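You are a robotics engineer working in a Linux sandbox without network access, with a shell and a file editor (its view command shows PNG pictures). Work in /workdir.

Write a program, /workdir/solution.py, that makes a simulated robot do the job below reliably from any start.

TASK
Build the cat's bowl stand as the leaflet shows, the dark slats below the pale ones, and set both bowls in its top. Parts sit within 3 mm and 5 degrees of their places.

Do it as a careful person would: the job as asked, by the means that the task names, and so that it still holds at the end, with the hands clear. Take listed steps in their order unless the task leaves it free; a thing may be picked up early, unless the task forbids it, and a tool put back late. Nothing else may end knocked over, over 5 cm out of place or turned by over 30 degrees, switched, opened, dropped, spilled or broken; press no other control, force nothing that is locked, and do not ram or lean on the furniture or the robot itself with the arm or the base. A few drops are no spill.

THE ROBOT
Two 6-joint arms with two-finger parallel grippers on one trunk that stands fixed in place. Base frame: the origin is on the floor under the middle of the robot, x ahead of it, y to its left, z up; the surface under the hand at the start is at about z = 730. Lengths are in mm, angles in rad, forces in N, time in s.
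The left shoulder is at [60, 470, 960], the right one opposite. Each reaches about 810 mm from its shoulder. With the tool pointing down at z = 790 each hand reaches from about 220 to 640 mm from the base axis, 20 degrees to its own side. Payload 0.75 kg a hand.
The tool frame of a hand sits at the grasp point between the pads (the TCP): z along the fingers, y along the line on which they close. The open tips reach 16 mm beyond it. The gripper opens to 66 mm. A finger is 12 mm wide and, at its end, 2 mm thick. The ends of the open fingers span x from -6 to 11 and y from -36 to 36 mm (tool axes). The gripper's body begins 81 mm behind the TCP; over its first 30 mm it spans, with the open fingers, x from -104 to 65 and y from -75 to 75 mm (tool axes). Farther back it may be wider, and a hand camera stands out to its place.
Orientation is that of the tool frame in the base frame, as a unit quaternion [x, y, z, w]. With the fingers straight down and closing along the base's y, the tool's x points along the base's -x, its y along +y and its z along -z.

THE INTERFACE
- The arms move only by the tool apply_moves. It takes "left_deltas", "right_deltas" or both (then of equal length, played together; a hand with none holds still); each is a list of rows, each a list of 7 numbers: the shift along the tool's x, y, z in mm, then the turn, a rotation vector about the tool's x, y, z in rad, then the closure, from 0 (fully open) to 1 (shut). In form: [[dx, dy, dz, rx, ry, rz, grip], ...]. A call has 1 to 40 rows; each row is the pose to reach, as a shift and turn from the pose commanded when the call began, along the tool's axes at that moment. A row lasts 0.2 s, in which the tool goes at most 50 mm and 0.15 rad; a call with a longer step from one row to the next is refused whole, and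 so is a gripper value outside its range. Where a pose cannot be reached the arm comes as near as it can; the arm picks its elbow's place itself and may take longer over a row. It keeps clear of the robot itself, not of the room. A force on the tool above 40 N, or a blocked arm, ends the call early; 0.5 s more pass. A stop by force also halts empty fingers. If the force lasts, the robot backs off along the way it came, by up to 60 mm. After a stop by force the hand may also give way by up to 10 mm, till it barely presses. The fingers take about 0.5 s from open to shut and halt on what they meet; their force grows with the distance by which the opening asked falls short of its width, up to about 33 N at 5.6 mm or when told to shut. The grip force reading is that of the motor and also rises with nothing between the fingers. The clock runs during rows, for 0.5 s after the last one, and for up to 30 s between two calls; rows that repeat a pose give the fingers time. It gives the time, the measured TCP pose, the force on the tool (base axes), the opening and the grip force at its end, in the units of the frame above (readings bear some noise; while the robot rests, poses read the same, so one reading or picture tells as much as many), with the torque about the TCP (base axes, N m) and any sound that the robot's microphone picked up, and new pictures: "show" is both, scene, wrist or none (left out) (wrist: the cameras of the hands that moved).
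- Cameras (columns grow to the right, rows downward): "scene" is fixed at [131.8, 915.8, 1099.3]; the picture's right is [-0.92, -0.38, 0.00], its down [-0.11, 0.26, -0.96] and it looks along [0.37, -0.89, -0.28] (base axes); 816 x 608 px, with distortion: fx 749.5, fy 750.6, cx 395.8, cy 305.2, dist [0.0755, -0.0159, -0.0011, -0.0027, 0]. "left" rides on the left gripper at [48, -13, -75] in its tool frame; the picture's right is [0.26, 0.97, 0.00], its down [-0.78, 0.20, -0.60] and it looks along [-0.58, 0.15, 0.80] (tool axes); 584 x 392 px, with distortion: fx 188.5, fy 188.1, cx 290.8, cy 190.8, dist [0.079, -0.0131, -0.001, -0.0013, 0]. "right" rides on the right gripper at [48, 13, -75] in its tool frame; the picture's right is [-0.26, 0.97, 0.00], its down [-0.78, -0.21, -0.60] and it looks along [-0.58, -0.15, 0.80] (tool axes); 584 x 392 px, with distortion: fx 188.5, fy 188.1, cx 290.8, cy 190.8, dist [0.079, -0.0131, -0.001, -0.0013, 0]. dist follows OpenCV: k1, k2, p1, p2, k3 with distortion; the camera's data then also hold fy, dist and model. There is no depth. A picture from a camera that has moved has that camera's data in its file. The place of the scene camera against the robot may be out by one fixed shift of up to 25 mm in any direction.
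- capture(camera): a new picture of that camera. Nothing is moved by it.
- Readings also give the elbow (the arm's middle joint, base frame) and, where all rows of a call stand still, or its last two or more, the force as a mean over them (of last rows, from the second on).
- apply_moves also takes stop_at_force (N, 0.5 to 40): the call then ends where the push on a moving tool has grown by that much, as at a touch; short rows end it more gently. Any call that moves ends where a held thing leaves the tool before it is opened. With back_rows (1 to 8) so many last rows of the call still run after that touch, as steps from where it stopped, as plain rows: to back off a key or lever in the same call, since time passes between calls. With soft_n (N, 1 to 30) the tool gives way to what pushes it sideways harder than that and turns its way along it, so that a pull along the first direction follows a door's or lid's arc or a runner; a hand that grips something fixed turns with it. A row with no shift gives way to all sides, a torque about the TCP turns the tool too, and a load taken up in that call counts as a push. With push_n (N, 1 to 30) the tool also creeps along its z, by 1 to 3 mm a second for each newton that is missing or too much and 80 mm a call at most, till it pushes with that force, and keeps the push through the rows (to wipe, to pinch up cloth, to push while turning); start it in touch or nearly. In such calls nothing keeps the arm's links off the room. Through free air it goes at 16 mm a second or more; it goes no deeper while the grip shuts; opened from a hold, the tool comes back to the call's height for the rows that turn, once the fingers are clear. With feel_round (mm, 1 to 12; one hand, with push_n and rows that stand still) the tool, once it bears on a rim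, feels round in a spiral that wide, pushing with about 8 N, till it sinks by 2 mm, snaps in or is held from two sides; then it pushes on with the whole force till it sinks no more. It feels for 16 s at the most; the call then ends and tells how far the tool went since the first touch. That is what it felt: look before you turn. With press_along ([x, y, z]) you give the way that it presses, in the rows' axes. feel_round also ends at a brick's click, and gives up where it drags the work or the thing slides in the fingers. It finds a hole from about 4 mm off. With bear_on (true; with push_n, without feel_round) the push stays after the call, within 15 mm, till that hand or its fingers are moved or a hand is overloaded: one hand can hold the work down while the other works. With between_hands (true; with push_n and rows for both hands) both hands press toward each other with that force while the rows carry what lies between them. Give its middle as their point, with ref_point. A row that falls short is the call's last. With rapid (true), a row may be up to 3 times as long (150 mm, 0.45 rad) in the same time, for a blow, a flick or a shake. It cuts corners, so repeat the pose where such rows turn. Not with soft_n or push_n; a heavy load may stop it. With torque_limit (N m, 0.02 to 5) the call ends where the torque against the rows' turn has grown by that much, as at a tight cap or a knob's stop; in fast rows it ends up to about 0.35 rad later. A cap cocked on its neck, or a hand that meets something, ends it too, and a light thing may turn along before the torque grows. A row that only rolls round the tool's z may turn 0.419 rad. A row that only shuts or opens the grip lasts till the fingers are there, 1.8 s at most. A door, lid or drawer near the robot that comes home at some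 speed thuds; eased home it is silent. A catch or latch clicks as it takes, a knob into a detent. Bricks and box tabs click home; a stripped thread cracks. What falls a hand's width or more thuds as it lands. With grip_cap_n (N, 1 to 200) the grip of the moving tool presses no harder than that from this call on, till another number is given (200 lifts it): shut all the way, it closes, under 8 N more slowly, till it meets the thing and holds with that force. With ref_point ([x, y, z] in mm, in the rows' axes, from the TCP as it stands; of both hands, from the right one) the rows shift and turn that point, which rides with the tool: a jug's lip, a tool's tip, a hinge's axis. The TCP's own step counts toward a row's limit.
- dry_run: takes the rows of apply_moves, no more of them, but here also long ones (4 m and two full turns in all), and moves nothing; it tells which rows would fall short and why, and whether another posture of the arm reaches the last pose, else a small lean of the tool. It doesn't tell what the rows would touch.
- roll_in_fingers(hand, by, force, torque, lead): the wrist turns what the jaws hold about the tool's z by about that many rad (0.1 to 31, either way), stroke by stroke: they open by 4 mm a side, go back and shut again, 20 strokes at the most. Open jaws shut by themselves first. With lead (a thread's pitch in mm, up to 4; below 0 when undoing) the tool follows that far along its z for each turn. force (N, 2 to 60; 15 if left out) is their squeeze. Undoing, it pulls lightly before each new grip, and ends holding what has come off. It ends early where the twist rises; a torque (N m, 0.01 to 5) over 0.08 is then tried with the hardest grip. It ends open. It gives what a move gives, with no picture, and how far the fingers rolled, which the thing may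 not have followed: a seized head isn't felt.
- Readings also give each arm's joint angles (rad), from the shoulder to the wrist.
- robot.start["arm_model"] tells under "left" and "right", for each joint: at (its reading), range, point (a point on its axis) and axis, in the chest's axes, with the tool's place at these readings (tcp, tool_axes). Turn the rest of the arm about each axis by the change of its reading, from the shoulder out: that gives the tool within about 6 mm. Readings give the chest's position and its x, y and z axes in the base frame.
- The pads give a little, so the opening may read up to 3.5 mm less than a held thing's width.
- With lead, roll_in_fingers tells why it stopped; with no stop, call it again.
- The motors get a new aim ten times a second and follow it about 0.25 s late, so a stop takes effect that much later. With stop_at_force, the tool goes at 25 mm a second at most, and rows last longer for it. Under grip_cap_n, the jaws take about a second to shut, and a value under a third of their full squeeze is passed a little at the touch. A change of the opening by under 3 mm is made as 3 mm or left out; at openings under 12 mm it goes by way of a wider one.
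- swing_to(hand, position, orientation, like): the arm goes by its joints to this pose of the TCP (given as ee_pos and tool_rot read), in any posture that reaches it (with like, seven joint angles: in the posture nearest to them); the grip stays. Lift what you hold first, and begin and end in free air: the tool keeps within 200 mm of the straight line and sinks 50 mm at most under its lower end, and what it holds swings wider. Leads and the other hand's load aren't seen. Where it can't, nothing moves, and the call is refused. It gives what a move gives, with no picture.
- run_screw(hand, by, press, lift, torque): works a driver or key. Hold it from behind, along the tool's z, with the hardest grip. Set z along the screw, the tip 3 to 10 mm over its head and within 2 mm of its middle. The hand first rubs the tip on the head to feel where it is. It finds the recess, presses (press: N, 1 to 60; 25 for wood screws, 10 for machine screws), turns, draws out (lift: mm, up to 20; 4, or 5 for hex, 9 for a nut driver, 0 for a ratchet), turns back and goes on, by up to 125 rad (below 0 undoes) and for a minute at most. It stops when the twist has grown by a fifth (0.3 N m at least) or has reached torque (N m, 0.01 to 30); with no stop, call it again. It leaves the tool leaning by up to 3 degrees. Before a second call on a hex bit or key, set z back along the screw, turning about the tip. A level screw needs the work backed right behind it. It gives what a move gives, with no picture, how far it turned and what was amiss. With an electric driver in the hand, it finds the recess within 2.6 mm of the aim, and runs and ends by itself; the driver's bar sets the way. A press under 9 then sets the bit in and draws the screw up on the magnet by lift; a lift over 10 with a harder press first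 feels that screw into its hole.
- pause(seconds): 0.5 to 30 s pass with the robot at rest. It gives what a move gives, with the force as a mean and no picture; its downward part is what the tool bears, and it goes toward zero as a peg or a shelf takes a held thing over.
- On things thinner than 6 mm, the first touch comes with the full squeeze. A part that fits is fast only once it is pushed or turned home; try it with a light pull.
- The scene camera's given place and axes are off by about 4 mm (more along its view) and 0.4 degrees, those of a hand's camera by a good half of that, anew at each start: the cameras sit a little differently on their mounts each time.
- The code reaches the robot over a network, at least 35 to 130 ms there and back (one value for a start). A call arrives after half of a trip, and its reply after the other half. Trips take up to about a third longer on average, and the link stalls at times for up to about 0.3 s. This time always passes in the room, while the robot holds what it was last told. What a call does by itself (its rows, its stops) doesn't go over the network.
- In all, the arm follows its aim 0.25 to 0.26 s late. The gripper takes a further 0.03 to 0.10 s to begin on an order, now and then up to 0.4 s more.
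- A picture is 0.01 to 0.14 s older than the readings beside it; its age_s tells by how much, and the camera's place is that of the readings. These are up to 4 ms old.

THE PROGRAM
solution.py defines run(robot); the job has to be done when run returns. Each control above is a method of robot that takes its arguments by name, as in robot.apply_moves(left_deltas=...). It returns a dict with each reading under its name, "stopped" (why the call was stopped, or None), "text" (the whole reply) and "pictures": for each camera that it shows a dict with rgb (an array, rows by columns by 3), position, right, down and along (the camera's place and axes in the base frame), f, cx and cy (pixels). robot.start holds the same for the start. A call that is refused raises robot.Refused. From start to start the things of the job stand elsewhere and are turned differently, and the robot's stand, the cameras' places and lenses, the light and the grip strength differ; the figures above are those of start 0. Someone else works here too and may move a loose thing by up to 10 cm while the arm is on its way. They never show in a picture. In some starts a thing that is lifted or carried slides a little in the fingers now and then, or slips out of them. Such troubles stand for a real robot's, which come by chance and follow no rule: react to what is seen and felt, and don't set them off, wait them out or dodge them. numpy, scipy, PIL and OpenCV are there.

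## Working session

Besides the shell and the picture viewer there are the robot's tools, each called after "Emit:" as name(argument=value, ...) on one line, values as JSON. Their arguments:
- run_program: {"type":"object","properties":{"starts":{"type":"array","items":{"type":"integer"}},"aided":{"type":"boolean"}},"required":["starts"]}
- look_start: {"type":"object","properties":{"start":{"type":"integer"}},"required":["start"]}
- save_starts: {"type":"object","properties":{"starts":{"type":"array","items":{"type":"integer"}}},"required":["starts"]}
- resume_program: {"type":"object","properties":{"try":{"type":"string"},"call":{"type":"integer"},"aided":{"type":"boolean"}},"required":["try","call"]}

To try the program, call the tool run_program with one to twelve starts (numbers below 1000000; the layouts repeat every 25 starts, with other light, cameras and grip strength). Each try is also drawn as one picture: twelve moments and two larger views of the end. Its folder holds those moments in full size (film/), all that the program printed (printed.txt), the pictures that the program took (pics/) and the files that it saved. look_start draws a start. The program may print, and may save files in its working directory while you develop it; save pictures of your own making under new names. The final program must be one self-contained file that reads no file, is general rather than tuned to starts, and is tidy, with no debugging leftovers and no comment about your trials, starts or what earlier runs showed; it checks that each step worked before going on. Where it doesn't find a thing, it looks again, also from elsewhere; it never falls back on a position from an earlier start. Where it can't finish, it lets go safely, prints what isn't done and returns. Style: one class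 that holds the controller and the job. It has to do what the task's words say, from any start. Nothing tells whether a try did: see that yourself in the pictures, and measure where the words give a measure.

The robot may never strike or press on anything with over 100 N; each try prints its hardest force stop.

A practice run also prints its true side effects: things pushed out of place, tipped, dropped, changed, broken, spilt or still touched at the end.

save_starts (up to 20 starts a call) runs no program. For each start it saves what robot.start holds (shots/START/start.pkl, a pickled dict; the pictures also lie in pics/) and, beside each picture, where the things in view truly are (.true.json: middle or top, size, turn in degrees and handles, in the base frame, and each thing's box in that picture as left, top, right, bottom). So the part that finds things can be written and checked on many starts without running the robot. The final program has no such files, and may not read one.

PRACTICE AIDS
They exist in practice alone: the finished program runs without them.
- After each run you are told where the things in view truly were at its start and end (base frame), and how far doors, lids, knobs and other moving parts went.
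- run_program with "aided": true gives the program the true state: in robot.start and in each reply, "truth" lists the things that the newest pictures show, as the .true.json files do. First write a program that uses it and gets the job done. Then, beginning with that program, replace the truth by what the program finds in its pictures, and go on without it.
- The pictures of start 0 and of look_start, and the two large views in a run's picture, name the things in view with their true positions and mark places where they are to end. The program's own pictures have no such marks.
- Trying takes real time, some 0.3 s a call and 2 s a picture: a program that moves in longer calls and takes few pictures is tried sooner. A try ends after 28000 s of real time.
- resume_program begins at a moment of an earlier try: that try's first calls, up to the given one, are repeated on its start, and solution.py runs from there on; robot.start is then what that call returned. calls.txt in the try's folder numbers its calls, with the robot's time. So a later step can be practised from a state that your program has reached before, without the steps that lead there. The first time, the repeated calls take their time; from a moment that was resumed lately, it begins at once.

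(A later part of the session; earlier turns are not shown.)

View /workdir/v/leaf.png

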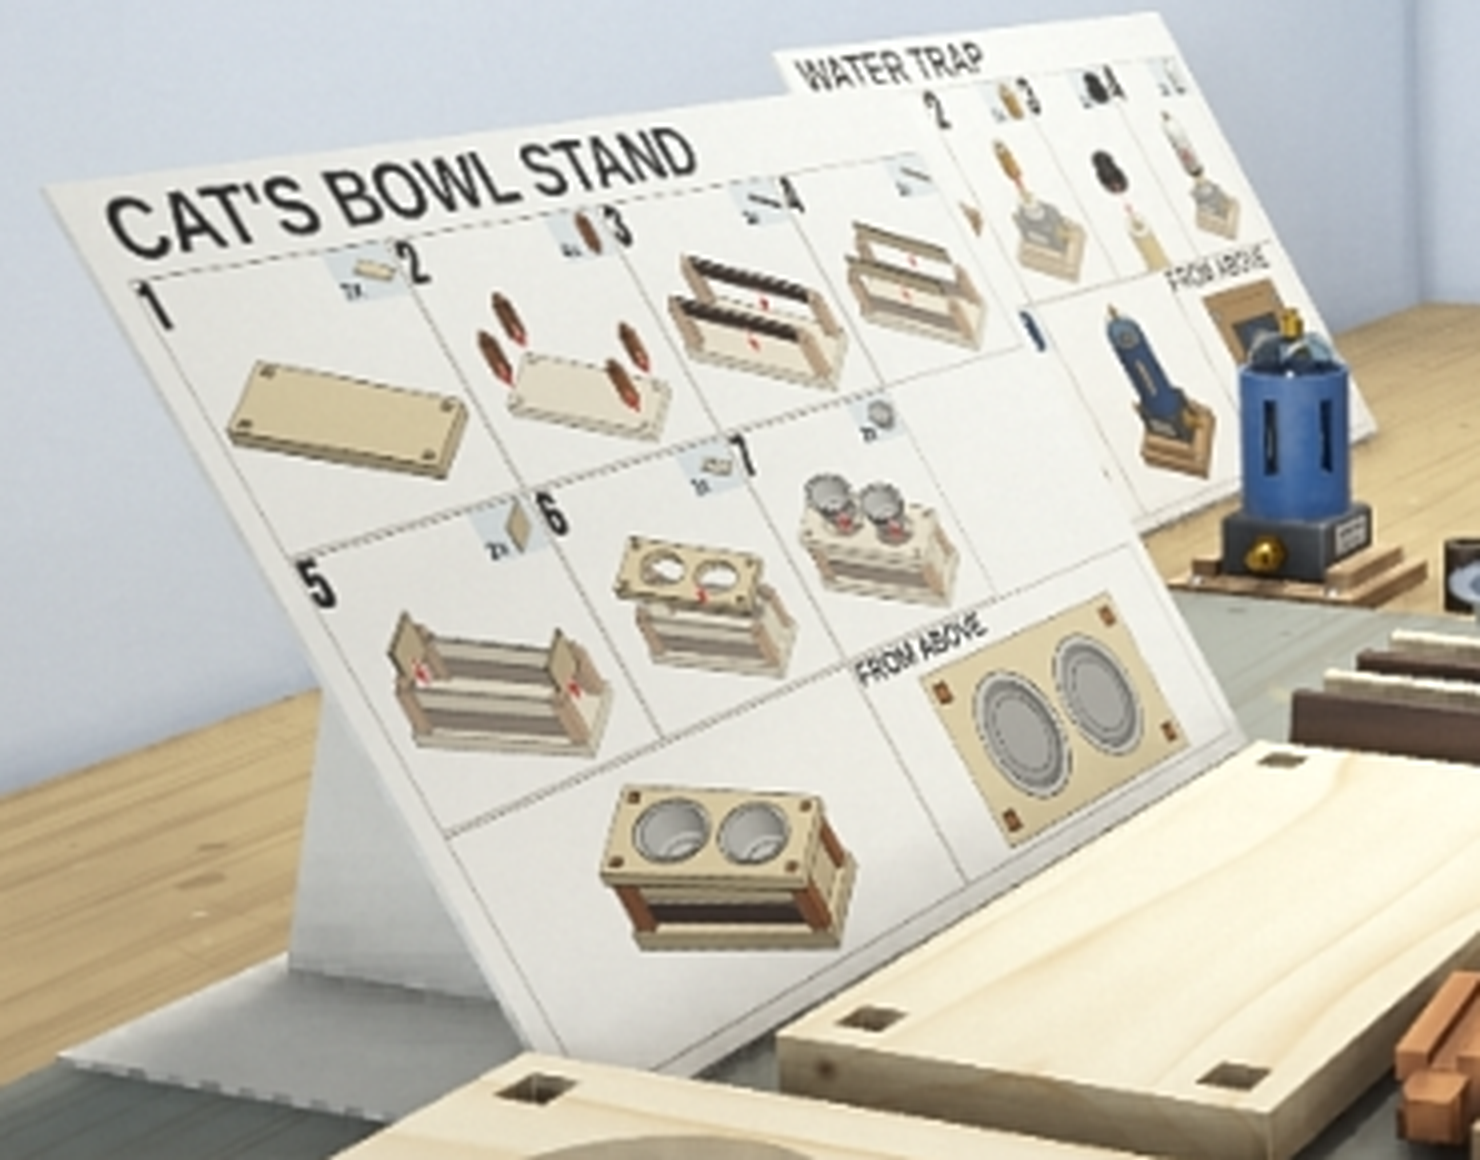

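View /workdir/v/parts.png

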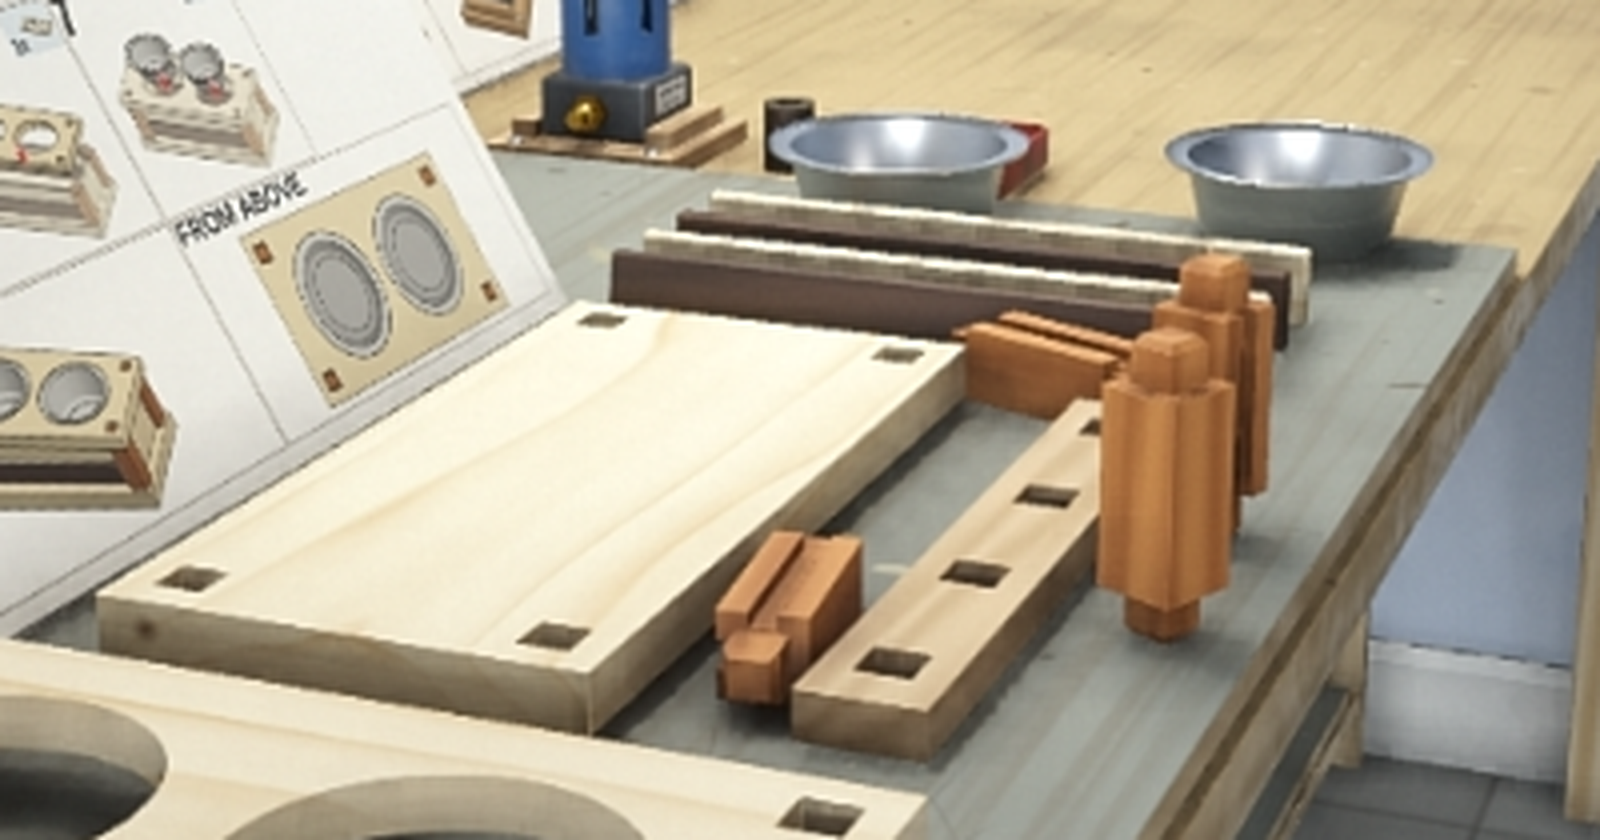

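```bash
cd /workdir; python3 -c "
import json,glob,pickle
for s in range(25):
    th={}
    L=[]
    for c in ['scene','left','right']:
        for t in json.load(open(f'shots/{s}/pics/000_{c}.true.json'))['things']:
            k=(t['name'],tuple(t['centre']))
            if k not in th: th[k]=t
    d=pickle.load(open(f'shots/{s}/start.pkl','rb'))
    p=d['pictures']['scene']
    print('== start',s,'scene',p['position'],p['along'],p['f'],p['rgb'].shape,'L',d['left_ee_pos'],'R',d['right_ee_pos'], d['pictures']['left']['f'], d['pictures']['left']['rgb'].shape)
    print('   ',' | '.join(f\"{t['name'].split()[0][:4]+t['name'].split()[-1][:3]} {t['centre'][0]:.0f},{t['centre'][1]:.0f},{t['centre'][2]:.0f} y{t['yaw']:.0f} t{t['tilt']}\" for k,t in sorted(th.items())))
    if s<3: print({t['name']:t['size'] for t in th.values()})
"
```

```text
== start 0 scene [ 131.8  915.8 1099.3] [ 0.3656 -0.8875 -0.2807] 749.5 (608, 816, 3) L [335.8, 106.8, 1005.1] R [324.1, -138.5, 1009.0] 188.5 (392, 584, 3)
    bowlboa 595,62,745 y-90 t0 | catbow 418,-364,763 y-62 t0 | catbow 590,-323,763 y-90 t0 | darksla 515,-206,758 y0 t0 | darksla 515,-140,758 y0 t11 | endpan 435,480,774 y0 t0 | endpan 575,480,774 y0 t0 | grooleg 355,85,789 y-116 t0 | grooleg 363,1,789 y160 t0 | grooleg 448,-105,756 y70 t90 | grooleg 451,145,756 y-173 t90 | palesla 515,-240,758 y0 t0 | palesla 515,-172,758 y0 t0 | stanpli 560,62,753 y-90 t0 | stantop 520,360,768 y0 t0
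{'grooved leg': [28.0, 28.0, 94.0], 'dark side slat': [261.0, 8.0, 32.0], 'pale side slat': [261.0, 8.0, 32.0], 'end panel': [101.0, 8.0, 63.0], 'stand top': [320.0, 160.0, 16.0], 'cat bowl': [117.0, 114.0, 43.0], 'stand plinth': [320.0, 160.0, 23.0], 'bowl stand job board': [900.0, 540.0, 30.0]}
== start 1 scene [ -52.6 1206.1 1218.9] [ 0.3986 -0.8725 -0.2826] 817.3 (608, 816, 3) L [275.2, 88.1, 1061.5] R [375.8, -179.9, 1007.6] 188.5 (392, 584, 3)
    bowlboa 595,62,745 y-90 t0 | catbow 407,-382,763 y-74 t0 | catbow 609,-319,763 y89 t0 | darksla 515,-206,758 y0 t0 | darksla 515,-138,758 y0 t0 | endpan 435,480,774 y0 t0 | endpan 575,480,774 y0 t0 | grooleg 334,20,756 y-113 t90 | grooleg 359,-22,789 y49 t0 | grooleg 366,-79,789 y100 t0 | grooleg 468,-42,774 y-62 t60 | palesla 515,-240,758 y0 t0 | palesla 515,-172,758 y0 t0 | scratra 612,-450,741 y-90 t0 | stanpli 560,62,753 y-90 t0 | stantop 520,360,768 y0 t0
{'grooved leg': [28.0, 28.0, 94.0], 'dark side slat': [261.0, 8.0, 32.0], 'pale side slat': [261.0, 8.0, 32.0], 'end panel': [101.0, 8.0, 63.0], 'stand top': [320.0, 160.0, 16.0], 'cat bowl': [117.0, 114.0, 43.0], 'stand plinth': [320.0, 160.0, 23.0], 'bowl stand job board': [900.0, 540.0, 30.0], 'scrap tray': [100.0, 80.0, 22.0]}
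== start 2 scene [ 229.9 -844.3 1204.1] [ 0.2193  0.8976 -0.3825] 749.9 (608, 816, 3) L [325.1, 137.6, 1002.9] R [276.9, -81.2, 1061.0] 188.5 (392, 584, 3)
    bowlboa 595,62,745 y-90 t0 | catbow 440,-323,763 y-90 t0 | catbow 590,-323,763 y-90 t0 | darksla 515,-206,758 y0 t0 | darksla 515,-138,758 y0 t0 | endpan 435,480,774 y0 t0 | endpan 575,480,774 y0 t0 | grooleg 346,-148,789 y37 t0 | grooleg 366,173,789 y34 t0 | grooleg 373,234,789 y-13 t0 | grooleg 376,-92,789 y11 t0 | palesla 515,-240,758 y0 t0 | palesla 515,-172,758 y0 t0 | stanpli 560,62,753 y-90 t0 | stantop 520,360,768 y0 t0
{'grooved leg': [28.0, 28.0, 94.0], 'dark side slat': [261.0, 8.0, 32.0], 'pale side slat': [261.0, 8.0, 32.0], 'end panel': [101.0, 8.0, 63.0], 'stand top': [320.0, 160.0, 16.0], 'cat bowl': [117.0, 114.0, 43.0], 'stand plinth': [320.0, 160.0, 23.0], 'bowl stand job board': [900.0, 540.0, 30.0]}
== start 3 scene [ -36.7 1208.8 1149.4] [ 0.3982 -0.8892 -0.2255] 817.3 (608, 816, 3) L [339.1, 95.7, 1029.8] R [325.2, -136.6, 1000.6] 188.5 (392, 584, 3)
    bowlboa 595,62,745 y-90 t0 | catbow 428,-396,762 y69 t20 | catbow 674,-305,763 y-124 t0 | darksla 515,-206,758 y0 t0 | darksla 515,-138,758 y0 t0 | endpan 435,480,774 y0 t0 | endpan 575,480,774 y0 t0 | grooleg 342,157,789 y168 t0 | grooleg 389,239,789 y-46 t0 | grooleg 450,212,789 y5 t0 | grooleg 553,-316,789 y91 t0 | palesla 366,-131,758 y89 t0 | palesla 515,-172,758 y0 t0 | stanpli 560,62,753 y-90 t0 | stantop 520,360,768 y0 t0
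== start 4 scene [  81.2 -849.1 1243.3] [ 0.4345  0.7967 -0.4201] 784.2 (608, 816, 3) L [278.0, 77.8, 1068.2] R [400.1, -247.6, 1017.7] 188.5 (392, 584, 3)
    catbow 418,-386,763 y129 t0 | catbow 590,-323,763 y-90 t0 | clogfil 695,-450,747 y-90 t0 | darksla 515,-206,758 y0 t0 | darksla 515,-138,758 y0 t0 | endpan 435,480,774 y0 t0 | endpan 575,480,774 y0 t0 | grooleg 349,-84,789 y53 t0 | grooleg 353,-175,789 y-161 t0 | grooleg 384,215,789 y167 t0 | grooleg 471,98,776 y-113 t66 | palesla 515,-240,758 y0 t0 | palesla 515,-172,758 y0 t0 | scratra 612,-450,741 y-90 t0 | stanpli 560,62,753 y-90 t0 | stantop 520,360,768 y0 t0
== start 5 scene [ 158.9 -854.  1106.4] [ 0.3089  0.9074 -0.285 ] 817.3 (608, 816, 3) L [310.7, 168.9, 1063.0] R [278.4, -75.5, 1048.5] 188.5 (392, 584, 3)
    bowlboa 545,62,745 y-90 t0 | catbow 387,-359,763 y91 t0 | catbow 540,-323,763 y-90 t0 | darksla 465,-206,758 y0 t0 | darksla 465,-138,758 y0 t0 | endpan 385,480,774 y0 t0 | endpan 525,480,774 y0 t0 | grooleg 311,28,789 y-168 t0 | grooleg 320,234,789 y-1 t0 | grooleg 366,251,773 y-2 t56 | grooleg 395,-72,789 y178 t0 | palesla 287,-176,758 y-88 t0 | palesla 465,-172,758 y0 t0 | stanpli 510,62,753 y-90 t0 | stantop 470,360,768 y0 t0
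== start 6 scene [ 183.   948.8 1157. ] [ 0.276  -0.8982 -0.342 ] 779.5 (608, 816, 3) L [315.8, 158.6, 1054.4] R [340.0, -91.8, 997.5] 188.5 (392, 584, 3)
    bowlboa 595,62,745 y-90 t0 | catbow 440,-323,763 y-90 t0 | catbow 590,-323,763 y-90 t0 | darksla 515,-206,758 y0 t0 | darksla 515,-138,758 y0 t0 | endpan 435,480,774 y0 t0 | endpan 575,480,774 y0 t0 | grooleg 348,100,789 y-180 t0 | grooleg 350,176,789 y-160 t0 | grooleg 441,-93,789 y135 t0 | grooleg 449,133,789 y17 t0 | palesla 515,-240,758 y0 t0 | palesla 515,-172,758 y0 t0 | stanpli 560,62,753 y-90 t0 | stantop 520,360,768 y0 t0
== start 7 scene [ 248.1  937.1 1141.9] [ 0.2193 -0.9145 -0.3401] 769.9 (608, 816, 3) L [311.9, 166.7, 1088.0] R [319.0, -151.2, 1041.3] 188.5 (392, 584, 3)
    catbow 404,-366,763 y21 t0 | catbow 590,-323,763 y-90 t0 | darksla 515,-206,758 y0 t0 | darksla 515,-138,758 y0 t0 | endpan 435,480,774 y0 t0 | endpan 575,480,774 y0 t0 | grooleg 355,-32,789 y-43 t0 | grooleg 355,71,789 y-40 t0 | grooleg 369,122,789 y-60 t0 | grooleg 468,94,774 y180 t61 | palesla 515,-240,758 y0 t0 | palesla 515,-172,758 y0 t0 | stanpli 560,62,753 y-90 t0 | stantop 520,360,768 y0 t0
== start 8 scene [  51.  -786.1 1226.9] [ 0.4903  0.7785 -0.3918] 817.3 (608, 816, 3) L [324.9, 139.0, 1056.0] R [277.2, -78.6, 1047.3] 188.5 (392, 584, 3)
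    bowlboa 595,62,745 y-90 t0 | catbow 440,-323,763 y-90 t0 | catbow 590,-323,763 y-90 t0 | darksla 515,-206,758 y0 t0 | darksla 515,-138,758 y0 t0 | endpan 435,480,774 y0 t0 | endpan 575,480,774 y0 t0 | grooleg 345,-68,789 y83 t0 | grooleg 353,22,789 y-20 t0 | grooleg 378,210,789 y111 t0 | grooleg 453,128,789 y-91 t0 | palesla 515,-240,758 y0 t0 | palesla 515,-172,758 y0 t0 | stanpli 560,62,753 y-90 t0 | stantop 520,360,768 y0 t0
== start 9 scene [ -82.2 1297.5 1304.1] [ 0.3736 -0.857  -0.3549] 817.3 (608, 816, 3) L [395.1, 265.2, 984.1] R [281.6, -57.1, 1042.4] 188.5 (392, 584, 3)
    bowlboa 545,162,745 y-90 t0 | bowllea 716,162,875 y-90 t0 | catbow 406,-259,763 y174 t0 | catbow 540,-223,763 y-90 t0 | darksla 465,-106,758 y0 t0 | darksla 465,-38,758 y0 t0 | endpan 385,580,774 y0 t0 | endpan 525,580,774 y0 t0 | grooleg 295,162,789 y-21 t0 | grooleg 308,109,789 y-85 t0 | grooleg 309,313,789 y-121 t0 | grooleg 421,200,776 y180 t63 | palesla 465,-140,758 y0 t0 | palesla 465,-72,758 y0 t0 | stanpli 510,162,753 y-90 t0 | stantop 470,460,768 y0 t0
== start 10 scene [  93.5 -810.6 1162.2] [ 0.4348  0.8384 -0.3286] 815.4 (608, 816, 3) L [431.5, 311.6, 993.4] R [277.5, -77.9, 1066.0] 188.5 (392, 584, 3)
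    bowlboa 595,62,745 y-90 t0 | bowllea 766,62,875 y-90 t0 | catbow 440,-323,763 y-90 t0 | catbow 590,-323,763 y-90 t0 | darksla 515,-206,758 y0 t0 | darksla 515,-138,758 y0 t0 | endpan 435,480,774 y0 t0 | endpan 575,480,774 y0 t0 | grooleg 353,-97,789 y128 t0 | grooleg 356,247,789 y-112 t0 | grooleg 447,244,789 y104 t0 | grooleg 483,200,779 y21 t90 | palesla 515,-240,758 y0 t0 | palesla 565,-174,758 y-177 t0 | stanpli 560,62,753 y-90 t0 | stantop 520,360,768 y0 t0
== start 11 scene [  26.7 -801.7 1172.5] [ 0.4658  0.8114 -0.3532] 769.2 (608, 816, 3) L [368.0, 196.0, 987.3] R [343.7, -75.6, 998.3] 188.5 (392, 584, 3)
    bowlboa 595,62,745 y-90 t0 | bowllea 766,62,875 y-90 t0 | catbow 423,-383,763 y178 t0 | catbow 590,-323,763 y-90 t0 | darksla 515,-206,758 y0 t0 | darksla 515,-138,758 y0 t0 | endpan 435,480,774 y0 t0 | endpan 575,480,774 y0 t0 | grooleg 349,198,789 y-164 t0 | grooleg 365,66,789 y-173 t0 | grooleg 399,224,789 y147 t0 | grooleg 466,170,776 y180 t77 | palesla 515,-240,758 y0 t0 | palesla 515,-172,758 y0 t0 | stanpli 560,62,753 y-90 t0 | stantop 520,360,768 y0 t0
== start 12 scene [  144.1 -1091.4  1080.9] [ 0.2747  0.9438 -0.1839] 817.3 (608, 816, 3) L [415.0, 352.0, 1011.8] R [370.5, -654.2, 951.3] 188.5 (392, 584, 3)
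    bowlboa 595,62,745 y-90 t0 | catbow 409,-346,763 y-22 t0 | catbow 590,-323,763 y-90 t0 | darksla 515,-206,758 y0 t0 | darksla 515,-138,758 y0 t0 | endpan 435,480,774 y0 t0 | endpan 575,480,774 y0 t0 | grooleg 395,217,789 y95 t0 | grooleg 436,-96,789 y59 t0 | grooleg 445,223,789 y-103 t0 | grooleg 473,-8,777 y0 t66 | palesla 358,-25,758 y86 t0 | palesla 515,-240,758 y0 t0 | scratra 612,-450,741 y-90 t0 | stanpli 560,62,753 y-90 t0 | stantop 520,360,768 y0 t0
== start 13 scene [  34.5  816.4 1269.3] [ 0.4591 -0.7503 -0.4757] 686.1 (608, 816, 3) L [330.2, 123.8, 1023.4] R [370.1, -192.1, 1007.7] 188.5 (392, 584, 3)
    bowlboa 595,62,745 y-90 t0 | catbow 437,-405,760 y173 t15 | catbow 590,-323,763 y-90 t0 | darksla 515,-206,758 y0 t0 | darksla 515,-138,758 y0 t0 | endpan 435,480,774 y0 t0 | endpan 575,480,774 y0 t0 | grooleg 345,-83,789 y-58 t0 | grooleg 347,174,789 y16 t0 | grooleg 348,101,789 y0 t0 | grooleg 396,-244,789 y42 t0 | palesla 515,-172,758 y0 t0 | palesla 597,-240,758 y179 t0 | scratra 612,-450,741 y-90 t0 | stanpli 560,62,753 y-90 t0 | stantop 520,360,768 y0 t0
== start 14 scene [  88.9  979.4 1291.6] [ 0.2694 -0.8166 -0.5104] 714.6 (608, 816, 3) L [353.4, 223.3, 1057.4] R [351.6, -19.6, 957.6] 188.5 (392, 584, 3)
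    bowlboa 495,162,745 y-90 t0 | bowllea 666,162,875 y-90 t0 | catbow 338,-304,760 y-146 t16 | catbow 490,-223,763 y-90 t0 | darksla 415,-106,758 y0 t0 | darksla 415,-38,758 y0 t0 | endpan 335,580,774 y0 t0 | endpan 475,580,774 y0 t0 | grooleg 246,-51,789 y68 t0 | grooleg 246,81,789 y-145 t0 | grooleg 284,334,789 y-7 t0 | grooleg 361,117,775 y180 t78 | palesla 415,-140,758 y0 t0 | palesla 415,-72,758 y0 t0 | stanpli 460,162,753 y-90 t0 | stantop 420,460,768 y0 t0
== start 15 scene [  54.   902.4 1068.5] [ 0.5073 -0.8303 -0.2307] 817.3 (608, 816, 3) L [328.7, 129.5, 1050.5] R [316.7, -156.9, 1053.7] 188.5 (392, 584, 3)
    bowlboa 595,62,745 y-90 t0 | catbow 401,-396,762 y-96 t20 | catbow 590,-323,763 y-90 t0 | darksla 515,-206,758 y0 t0 | darksla 515,-138,758 y0 t0 | endpan 435,480,774 y0 t0 | endpan 575,480,774 y0 t0 | grooleg 346,57,789 y14 t0 | grooleg 349,-212,789 y39 t0 | grooleg 354,-14,789 y-17 t0 | grooleg 435,234,789 y70 t0 | palesla 515,-240,758 y0 t0 | palesla 515,-172,758 y0 t0 | stanpli 560,62,753 y-90 t0 | stantop 520,360,768 y0 t0
== start 16 scene [   80.6 -1138.6  1443.1] [ 0.2981  0.8445 -0.4449] 817.3 (608, 816, 3) L [332.4, 118.9, 1004.5] R [308.5, -171.2, 1064.9] 188.5 (392, 584, 3)
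    bowlboa 595,62,745 y-90 t0 | catbow 422,-371,763 y144 t0 | catbow 590,-323,763 y-90 t0 | darksla 515,-206,758 y0 t0 | darksla 515,-138,758 y0 t0 | endpan 435,480,774 y0 t0 | endpan 575,480,774 y0 t0 | grooleg 350,164,789 y-135 t0 | grooleg 366,-14,789 y13 t0 | grooleg 385,234,789 y49 t0 | grooleg 402,-94,789 y111 t0 | palesla 515,-240,758 y0 t0 | palesla 515,-172,758 y0 t0 | stanpli 560,62,753 y-90 t0 | stantop 520,360,768 y0 t0
== start 17 scene [  23.8 -831.6 1248.7] [ 0.4169  0.8048 -0.4225] 777.6 (608, 816, 3) L [266.7, 112.9, 1070.3] R [264.8, -115.1, 1066.4] 188.5 (392, 584, 3)
    catbow 430,-403,760 y-77 t16 | catbow 590,-323,763 y-90 t0 | darksla 515,-206,758 y0 t0 | darksla 515,-139,758 y0 t7 | endpan 435,480,774 y0 t0 | endpan 575,480,774 y0 t0 | grooleg 348,176,789 y41 t0 | grooleg 351,83,789 y41 t0 | grooleg 465,-114,756 y83 t90 | grooleg 472,37,777 y-81 t75 | palesla 515,-240,758 y0 t0 | palesla 515,-172,758 y0 t0 | stanpli 560,62,753 y-90 t0 | stantop 520,360,768 y0 t0
== start 18 scene [  28.7 -751.4 1269.4] [ 0.5213  0.7171 -0.4626] 753.2 (608, 816, 3) L [321.9, 146.6, 1065.9] R [309.5, -170.4, 1076.4] 188.5 (392, 584, 3)
    bowlboa 595,62,745 y-90 t0 | catbow 440,-323,763 y-90 t0 | catbow 590,-323,763 y-90 t0 | darksla 515,-206,758 y0 t0 | darksla 515,-138,758 y0 t0 | endpan 435,480,774 y0 t0 | endpan 575,480,774 y0 t0 | grooleg 352,65,789 y30 t0 | grooleg 363,158,789 y-149 t0 | grooleg 364,1,789 y-115 t0 | grooleg 453,19,789 y-89 t0 | palesla 357,-270,758 y87 t0 | palesla 536,-239,758 y0 t0 | stanpli 560,62,753 y-90 t0 | stantop 520,360,768 y0 t0
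== start 19 scene [ 190.2 -836.9 1188.1] [ 0.2901  0.8856 -0.3627] 773.4 (608, 816, 3) L [326.2, 134.3, 1027.3] R [318.4, -151.7, 1018.8] 188.5 (392, 584, 3)
    bowlboa 595,62,745 y-90 t0 | catbow 440,-323,763 y-90 t0 | catbow 590,-323,763 y-90 t0 | darksla 515,-206,758 y0 t0 | darksla 515,-139,758 y0 t7 | endpan 435,480,774 y0 t0 | endpan 575,480,774 y0 t0 | grooleg 342,-132,756 y161 t90 | grooleg 352,71,789 y13 t0 | grooleg 357,132,789 y-61 t0 | grooleg 418,236,789 y49 t0 | palesla 515,-240,758 y0 t0 | palesla 515,-172,758 y0 t0 | stanpli 560,62,753 y-90 t0 | stantop 520,360,768 y0 t0
== start 20 scene [ -73.8 -998.8 1330.8] [ 0.4545  0.7845 -0.4218] 817.3 (608, 816, 3) L [367.2, 197.9, 998.4] R [325.4, -715.2, 993.1] 188.5 (392, 584, 3)
    bowlboa 595,62,745 y-90 t0 | bowllea 766,62,875 y-90 t0 | catbow 424,-344,763 y-17 t0 | catbow 590,-323,763 y-90 t0 | darksla 515,-206,758 y0 t0 | darksla 515,-138,758 y0 t0 | endpan 435,480,774 y0 t0 | endpan 575,480,774 y0 t0 | grooleg 345,-38,789 y127 t0 | grooleg 353,63,789 y-130 t0 | grooleg 371,237,789 y-106 t0 | grooleg 423,-102,789 y60 t0 | palesla 515,-240,758 y0 t0 | palesla 515,-172,758 y0 t0 | stanpli 560,62,753 y-90 t0 | stantop 520,360,768 y0 t0
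== start 21 scene [  40.2  856.  1223.2] [ 0.5013 -0.76   -0.4136] 782.0 (608, 816, 3) L [316.0, 157.9, 1032.6] R [277.6, -75.7, 1056.3] 188.5 (392, 584, 3)
    bowlboa 595,62,745 y-90 t0 | catbow 411,-405,760 y21 t15 | catbow 590,-323,763 y-90 t0 | darksla 515,-206,758 y0 t0 | darksla 515,-138,758 y0 t0 | endpan 435,480,774 y0 t0 | endpan 575,480,774 y0 t0 | grooleg 347,221,789 y-125 t0 | grooleg 353,-94,789 y-50 t0 | grooleg 357,168,789 y-171 t0 | grooleg 399,237,789 y108 t0 | palesla 515,-240,758 y0 t0 | palesla 515,-172,758 y0 t0 | stanpli 560,62,753 y-90 t0 | stantop 520,360,768 y0 t0
== start 22 scene [ -24.8  985.4 1089.3] [ 0.4677 -0.8404 -0.2738] 702.3 (608, 816, 3) L [444.5, 280.7, 991.7] R [347.7, -54.7, 958.2] 188.5 (392, 584, 3)
    bowlboa 545,162,745 y-90 t0 | bowllea 716,162,875 y-90 t0 | catbow 401,-302,760 y-85 t16 | catbow 540,-223,763 y-90 t0 | darksla 465,-106,758 y0 t0 | darksla 465,-38,758 y0 t0 | endpan 385,580,774 y0 t0 | endpan 525,580,774 y0 t0 | grooleg 300,37,789 y-95 t0 | grooleg 313,91,789 y-165 t0 | grooleg 360,54,790 y0 t0 | grooleg 423,123,777 y-82 t66 | palesla 465,-140,758 y0 t0 | palesla 465,-72,758 y0 t0 | stanpli 510,162,753 y-90 t0 | stantop 470,460,768 y0 t0
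== start 23 scene [-122.1 1120.7 1408.6] [ 0.4403 -0.7699 -0.4619] 817.3 (608, 816, 3) L [336.7, 247.8, 1064.2] R [341.8, -85.6, 985.3] 188.5 (392, 584, 3)
    bowlboa 595,62,745 y-90 t0 | catbow 439,-379,763 y148 t0 | catbow 590,-323,763 y-90 t0 | darksla 515,-206,758 y0 t0 | darksla 515,-138,758 y0 t0 | endpan 435,480,774 y0 t0 | endpan 575,480,774 y0 t0 | grooleg 346,174,789 y-145 t0 | grooleg 347,102,789 y-97 t0 | grooleg 355,-59,789 y160 t0 | grooleg 414,249,789 y70 t0 | palesla 515,-240,758 y0 t0 | palesla 515,-172,758 y0 t0 | stanpli 560,62,753 y-90 t0 | stantop 520,360,768 y0 t0
== start 24 scene [ 170.8  914.5 1216.6] [ 0.2963 -0.8589 -0.4177] 757.4 (608, 816, 3) L [295.3, 194.1, 1089.1] R [276.8, -79.4, 1061.0] 188.5 (392, 584, 3)
    catbow 391,-324,763 y79 t0 | catbow 590,-323,763 y-90 t0 | darksla 515,-206,758 y0 t0 | darksla 515,-138,758 y0 t0 | endpan 435,480,774 y0 t0 | endpan 575,480,774 y0 t0 | grooleg 354,-22,789 y-162 t0 | grooleg 360,131,789 y84 t0 | grooleg 361,220,789 y-173 t0 | grooleg 464,97,776 y78 t77 | palesla 515,-240,758 y0 t0 | palesla 515,-172,758 y0 t0 | stanpli 560,62,753 y-90 t0 | stantop 520,360,768 y0 t0
```

```bash
cd /workdir; python3 -c "
from PIL import Image
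for n,ss in enumerate([range(1,13),range(13,25)]):
    M=Image.new('RGB',(4*500,3*375))
    for i,s in enumerate(ss):
        im=Image.open(f'shots/{s}/pics/000_scene.png').resize((500,375),Image.LANCZOS)
        M.paste(im,((i%4)*500,(i//4)*375))
    M.save(f'v/m{n}.png')
"
```

```text
(no output)
```

View /workdir/v/m0.png

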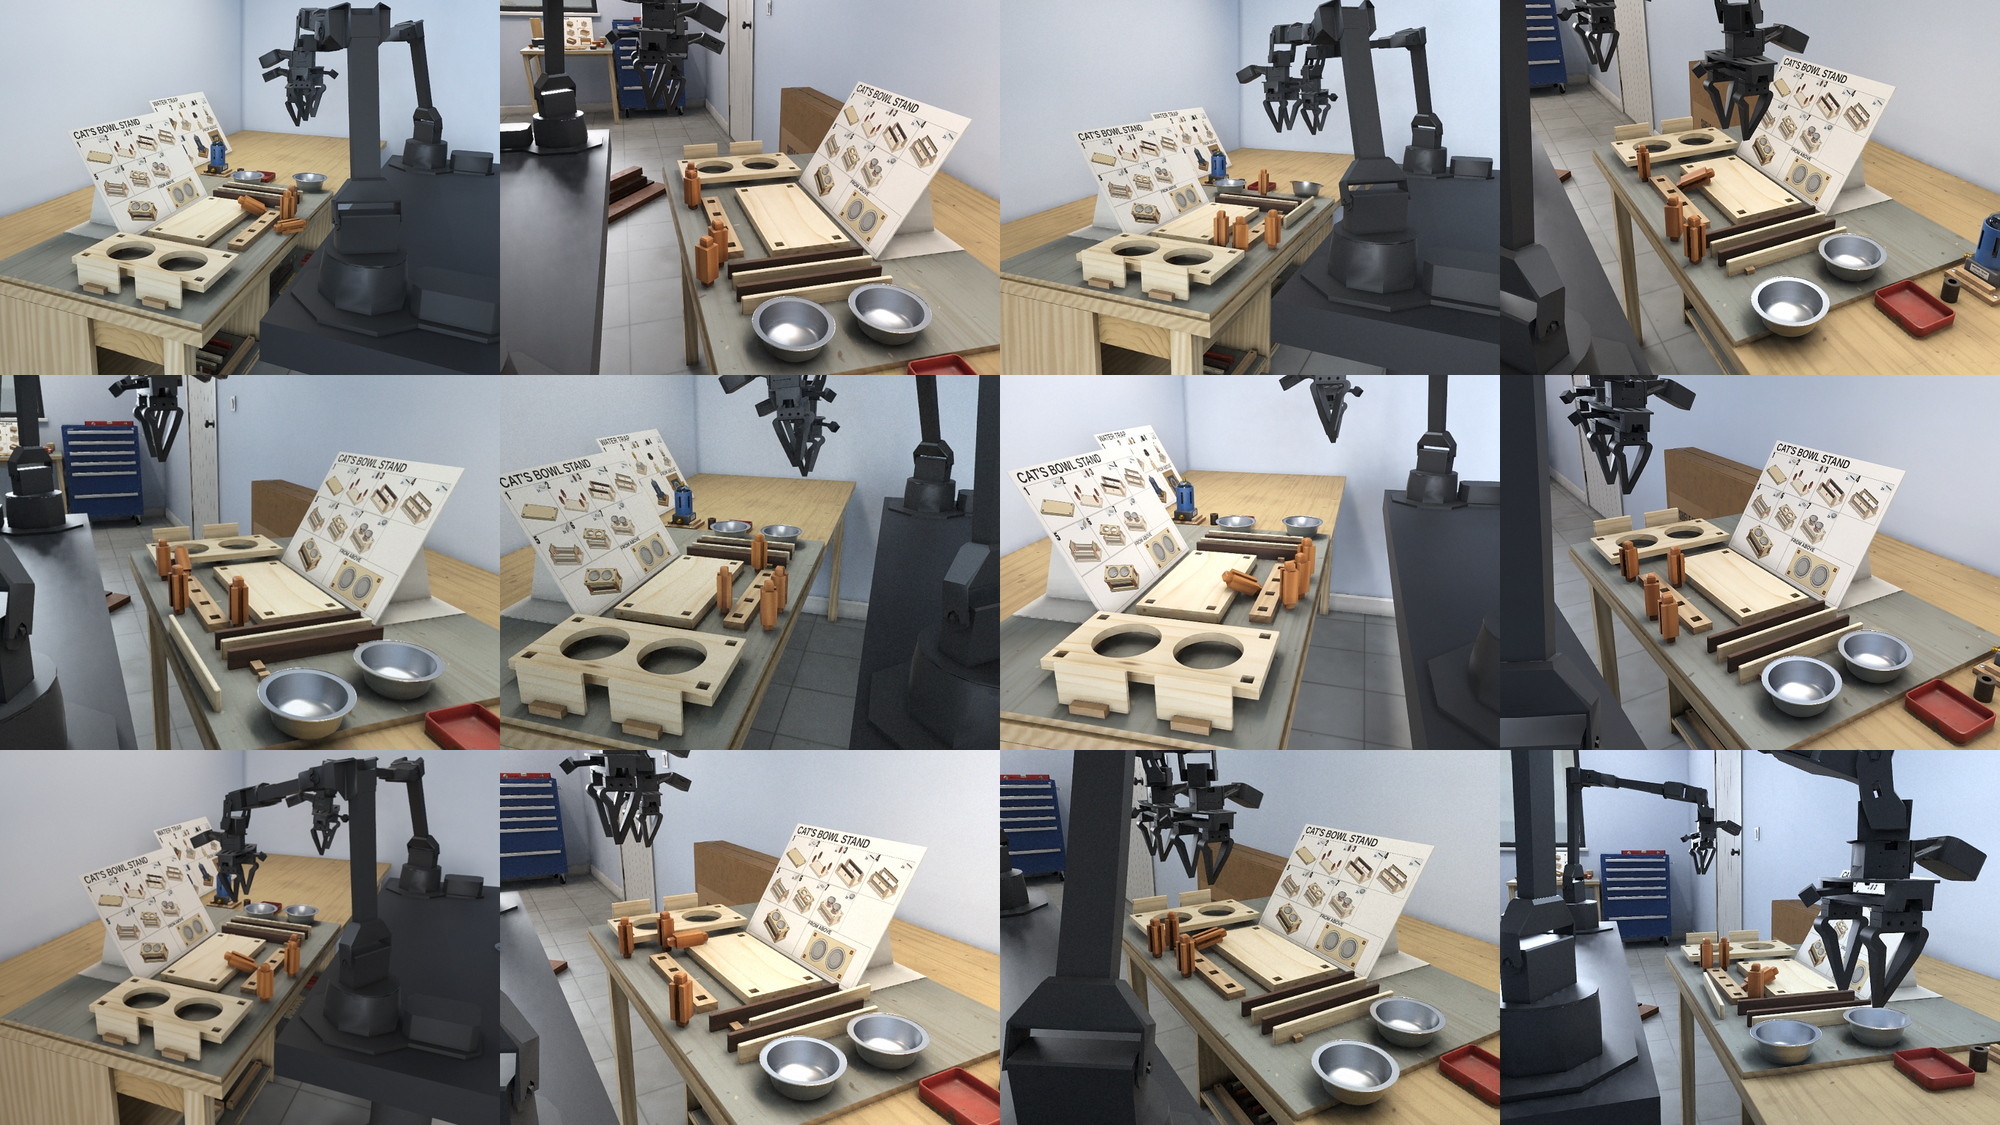

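View /workdir/v/m1.png

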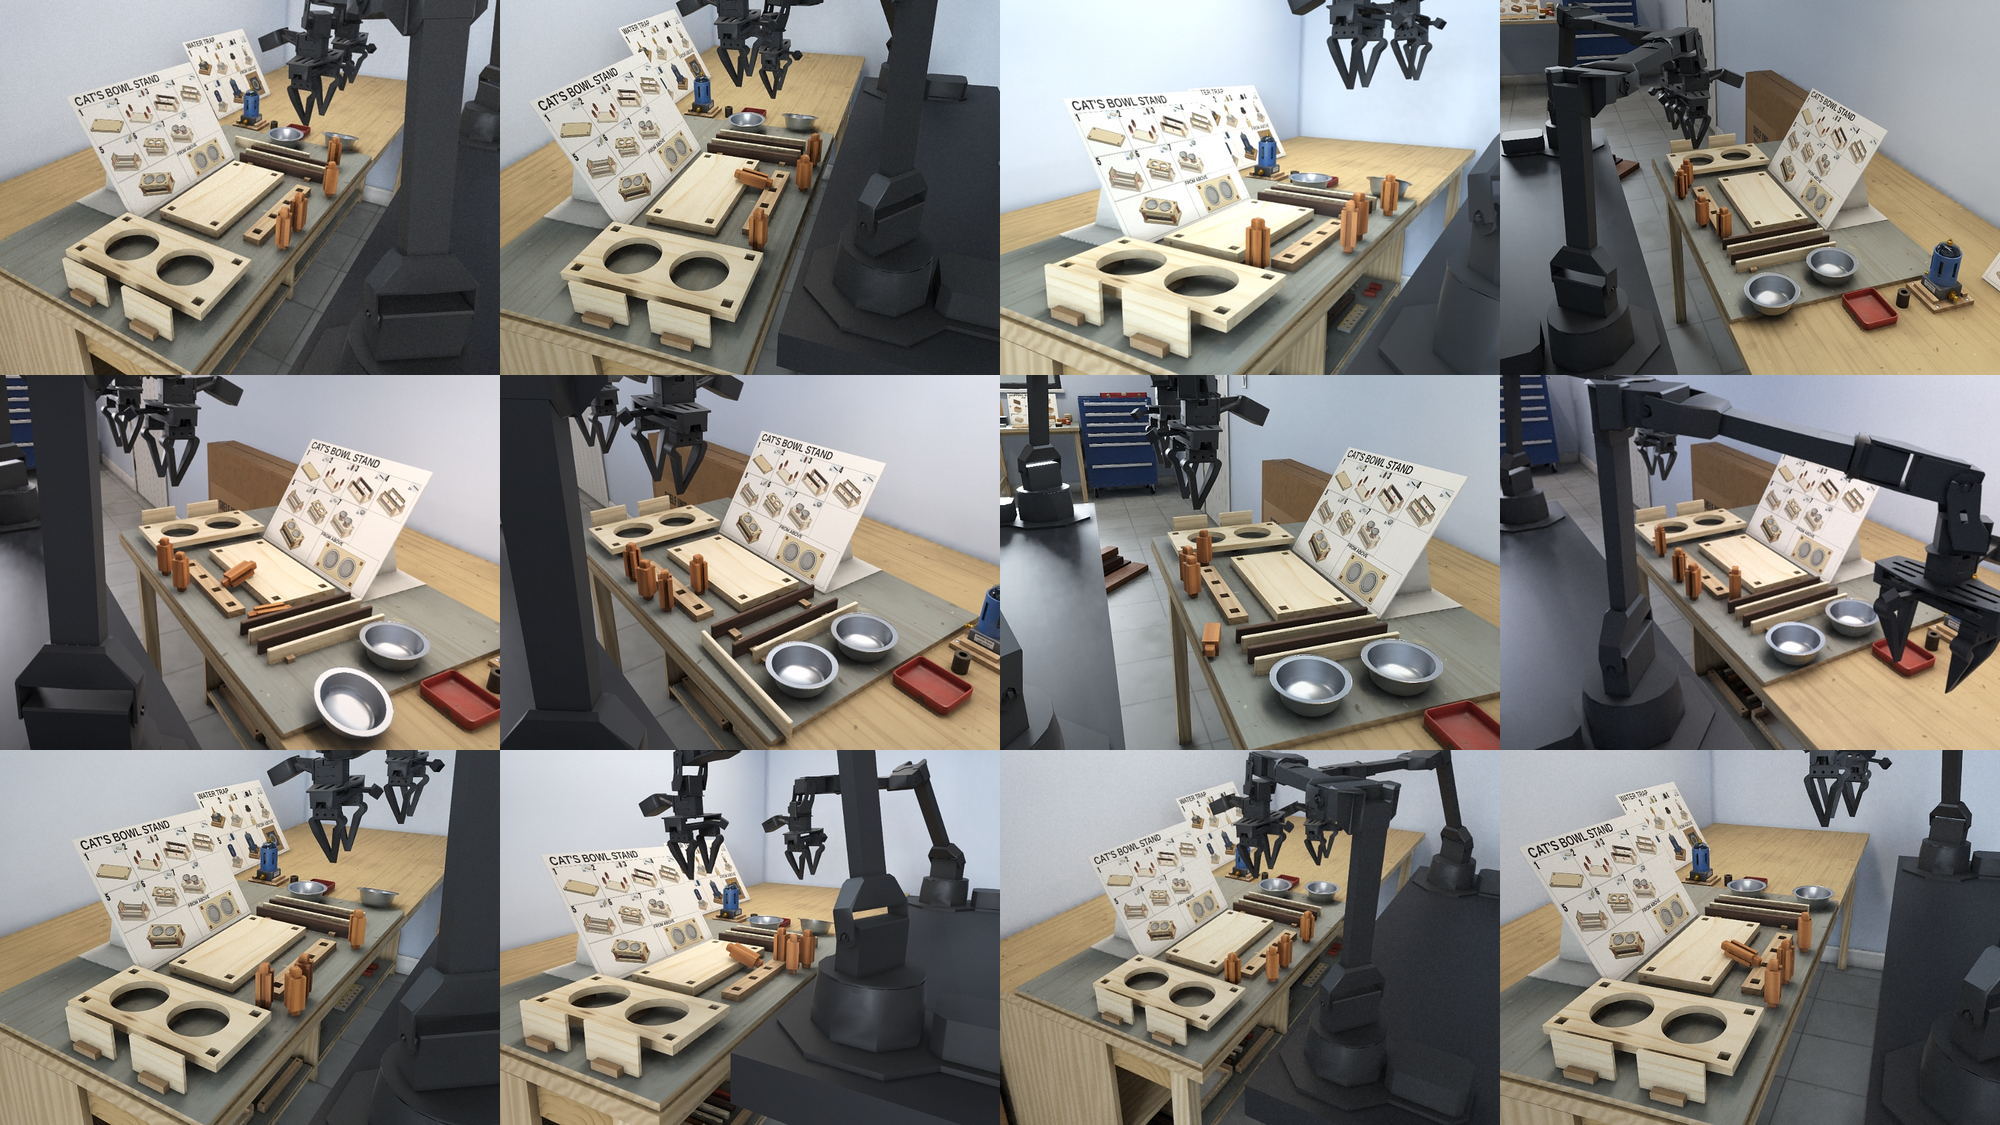

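Emit:
look_start(start=4)

```text
time: 0.0
left_ee_pos: [278.0, 77.8, 1068.2]
left_tool_rot: [0.002, 1.0, 0.007, -0.003]
left_wrist_force: [0.6, 0.3, 0.1]
left_moment: [-0.04, 0.02, 0.01]
left_opening: 65.9
left_grip_force: 0.1
left_joint angles: [1.063, 0.337, 0.0, 1.087, 0.0, 1.735, 1.059]
left_elbow: [135.2, 334.2, 1223.9]
right_ee_pos: [400.1, -247.6, 1017.7]
right_tool_rot: [-0.002, 1.0, -0.004, -0.005]
right_wrist_force: [0.4, 0.1, 0.2]
right_moment: [0.02, -0.02, 0.01]
right_opening: 65.9
right_grip_force: 0.0
right_joint angles: [0.579, 0.173, 0.0, 1.491, -0.002, 1.492, 0.576]
right_elbow: [152.0, -410.0, 1245.2]
chest position: [0.2, -0.1, 960.0]
chest axes: [[1.0, 0.0, 0.0], [0.0, 1.0, 0.0], [0.0, 0.0, 1.0]]
pictures: runs/003_start4/pics/000_scene.png, runs/003_start4/pics/000_right.png, runs/003_start4/pics/000_left.png
```

```bash
cd /workdir
mkdir -p dev; cat > solution.py <<'EOF'
import pickle, os, sys, time
import numpy as np
from scipy.spatial.transform import Rotation as Rot

def tool(lean, az, roll=0.0):
    """tool leaning by lean toward azimuth az, camera below, rolled"""
    R0 = np.diag([-1.0, 1.0, -1.0])
    return (Rot.from_euler('z', az, degrees=True) * Rot.from_euler('y', -lean, degrees=True)).as_matrix() @ R0 @ Rot.from_euler('z', roll, degrees=True).as_matrix()

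def run(robot):
    log = []
    print(os.getcwd(), sys.version, os.cpu_count(), [m for m in dir(robot) if not m.startswith('_')])
    def rec(tag, r, **k):
        log.append((tag, r, k))
        return r
    rec('start', robot.start)
    def go(hand, p, R, pic=True):
        try:
            r = robot.swing_to(hand=hand, position=list(map(float, p)), orientation=Rot.from_matrix(R).as_quat().tolist())
        except robot.Refused as e:
            print('refused', hand, p, e); return
        rec('swing', r, hand=hand, p=p, R=R)
        Rm = Rot.from_quat(r[hand + '_tool_rot']).as_matrix()
        print(hand, p, r[hand + '_ee_pos'], np.degrees(Rot.from_matrix(Rm @ R.T).as_rotvec()).round(2), r['time'], r[hand + '_wrist_force'], r['stopped'])
        if pic:
            r = robot.capture(camera=hand)
            rec('cap', r, hand=hand)
        return r
    r = go('right', [330, -350, 1000], tool(0, 0))
    print(r.keys()); print(r['text'])
    for p, R in [([330, 100, 920], tool(0, 0)), ([330, 100, 870], tool(0, 0)), ([400, 140, 880], tool(0, -30)), ([450, 145, 850], tool(0, 0)),
                 ([450, 145, 850], tool(0, -90)), ([500, 200, 830], tool(0, 0)), ([520, 150, 900], tool(10, -30)), ([600, 200, 860], tool(30, 0)),
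                 ([450, 300, 920], tool(0, 0)), ([450, 400, 900], tool(0, 0)), ([550, 400, 900], tool(0, 0)), ([500, 450, 900], tool(0, 90)), ([500, 480, 900], tool(0, -90)),
                 ([400, 300, 900], tool(0, -90)), ([330, 350, 1000], tool(0, 0))]:
        go('left', p, R)
    for p, R in [([400, -330, 900], tool(0, 0)), ([450, -200, 880], tool(0, 0)), ([500, -250, 860], tool(0, 90)), ([450, -110, 850], tool(0, 0)), ([450, -110, 850], tool(0, 70)),
                 ([350, -30, 890], tool(0, 60)), ([500, -76, 860], tool(25, 0)), ([618, -76, 870], tool(45, 0)), ([550, -320, 880], tool(0, 0))]:
        go('right', p, R)
    pickle.dump(log, open('log.pkl', 'wb'))
EOF
```

```text
(no output)
```

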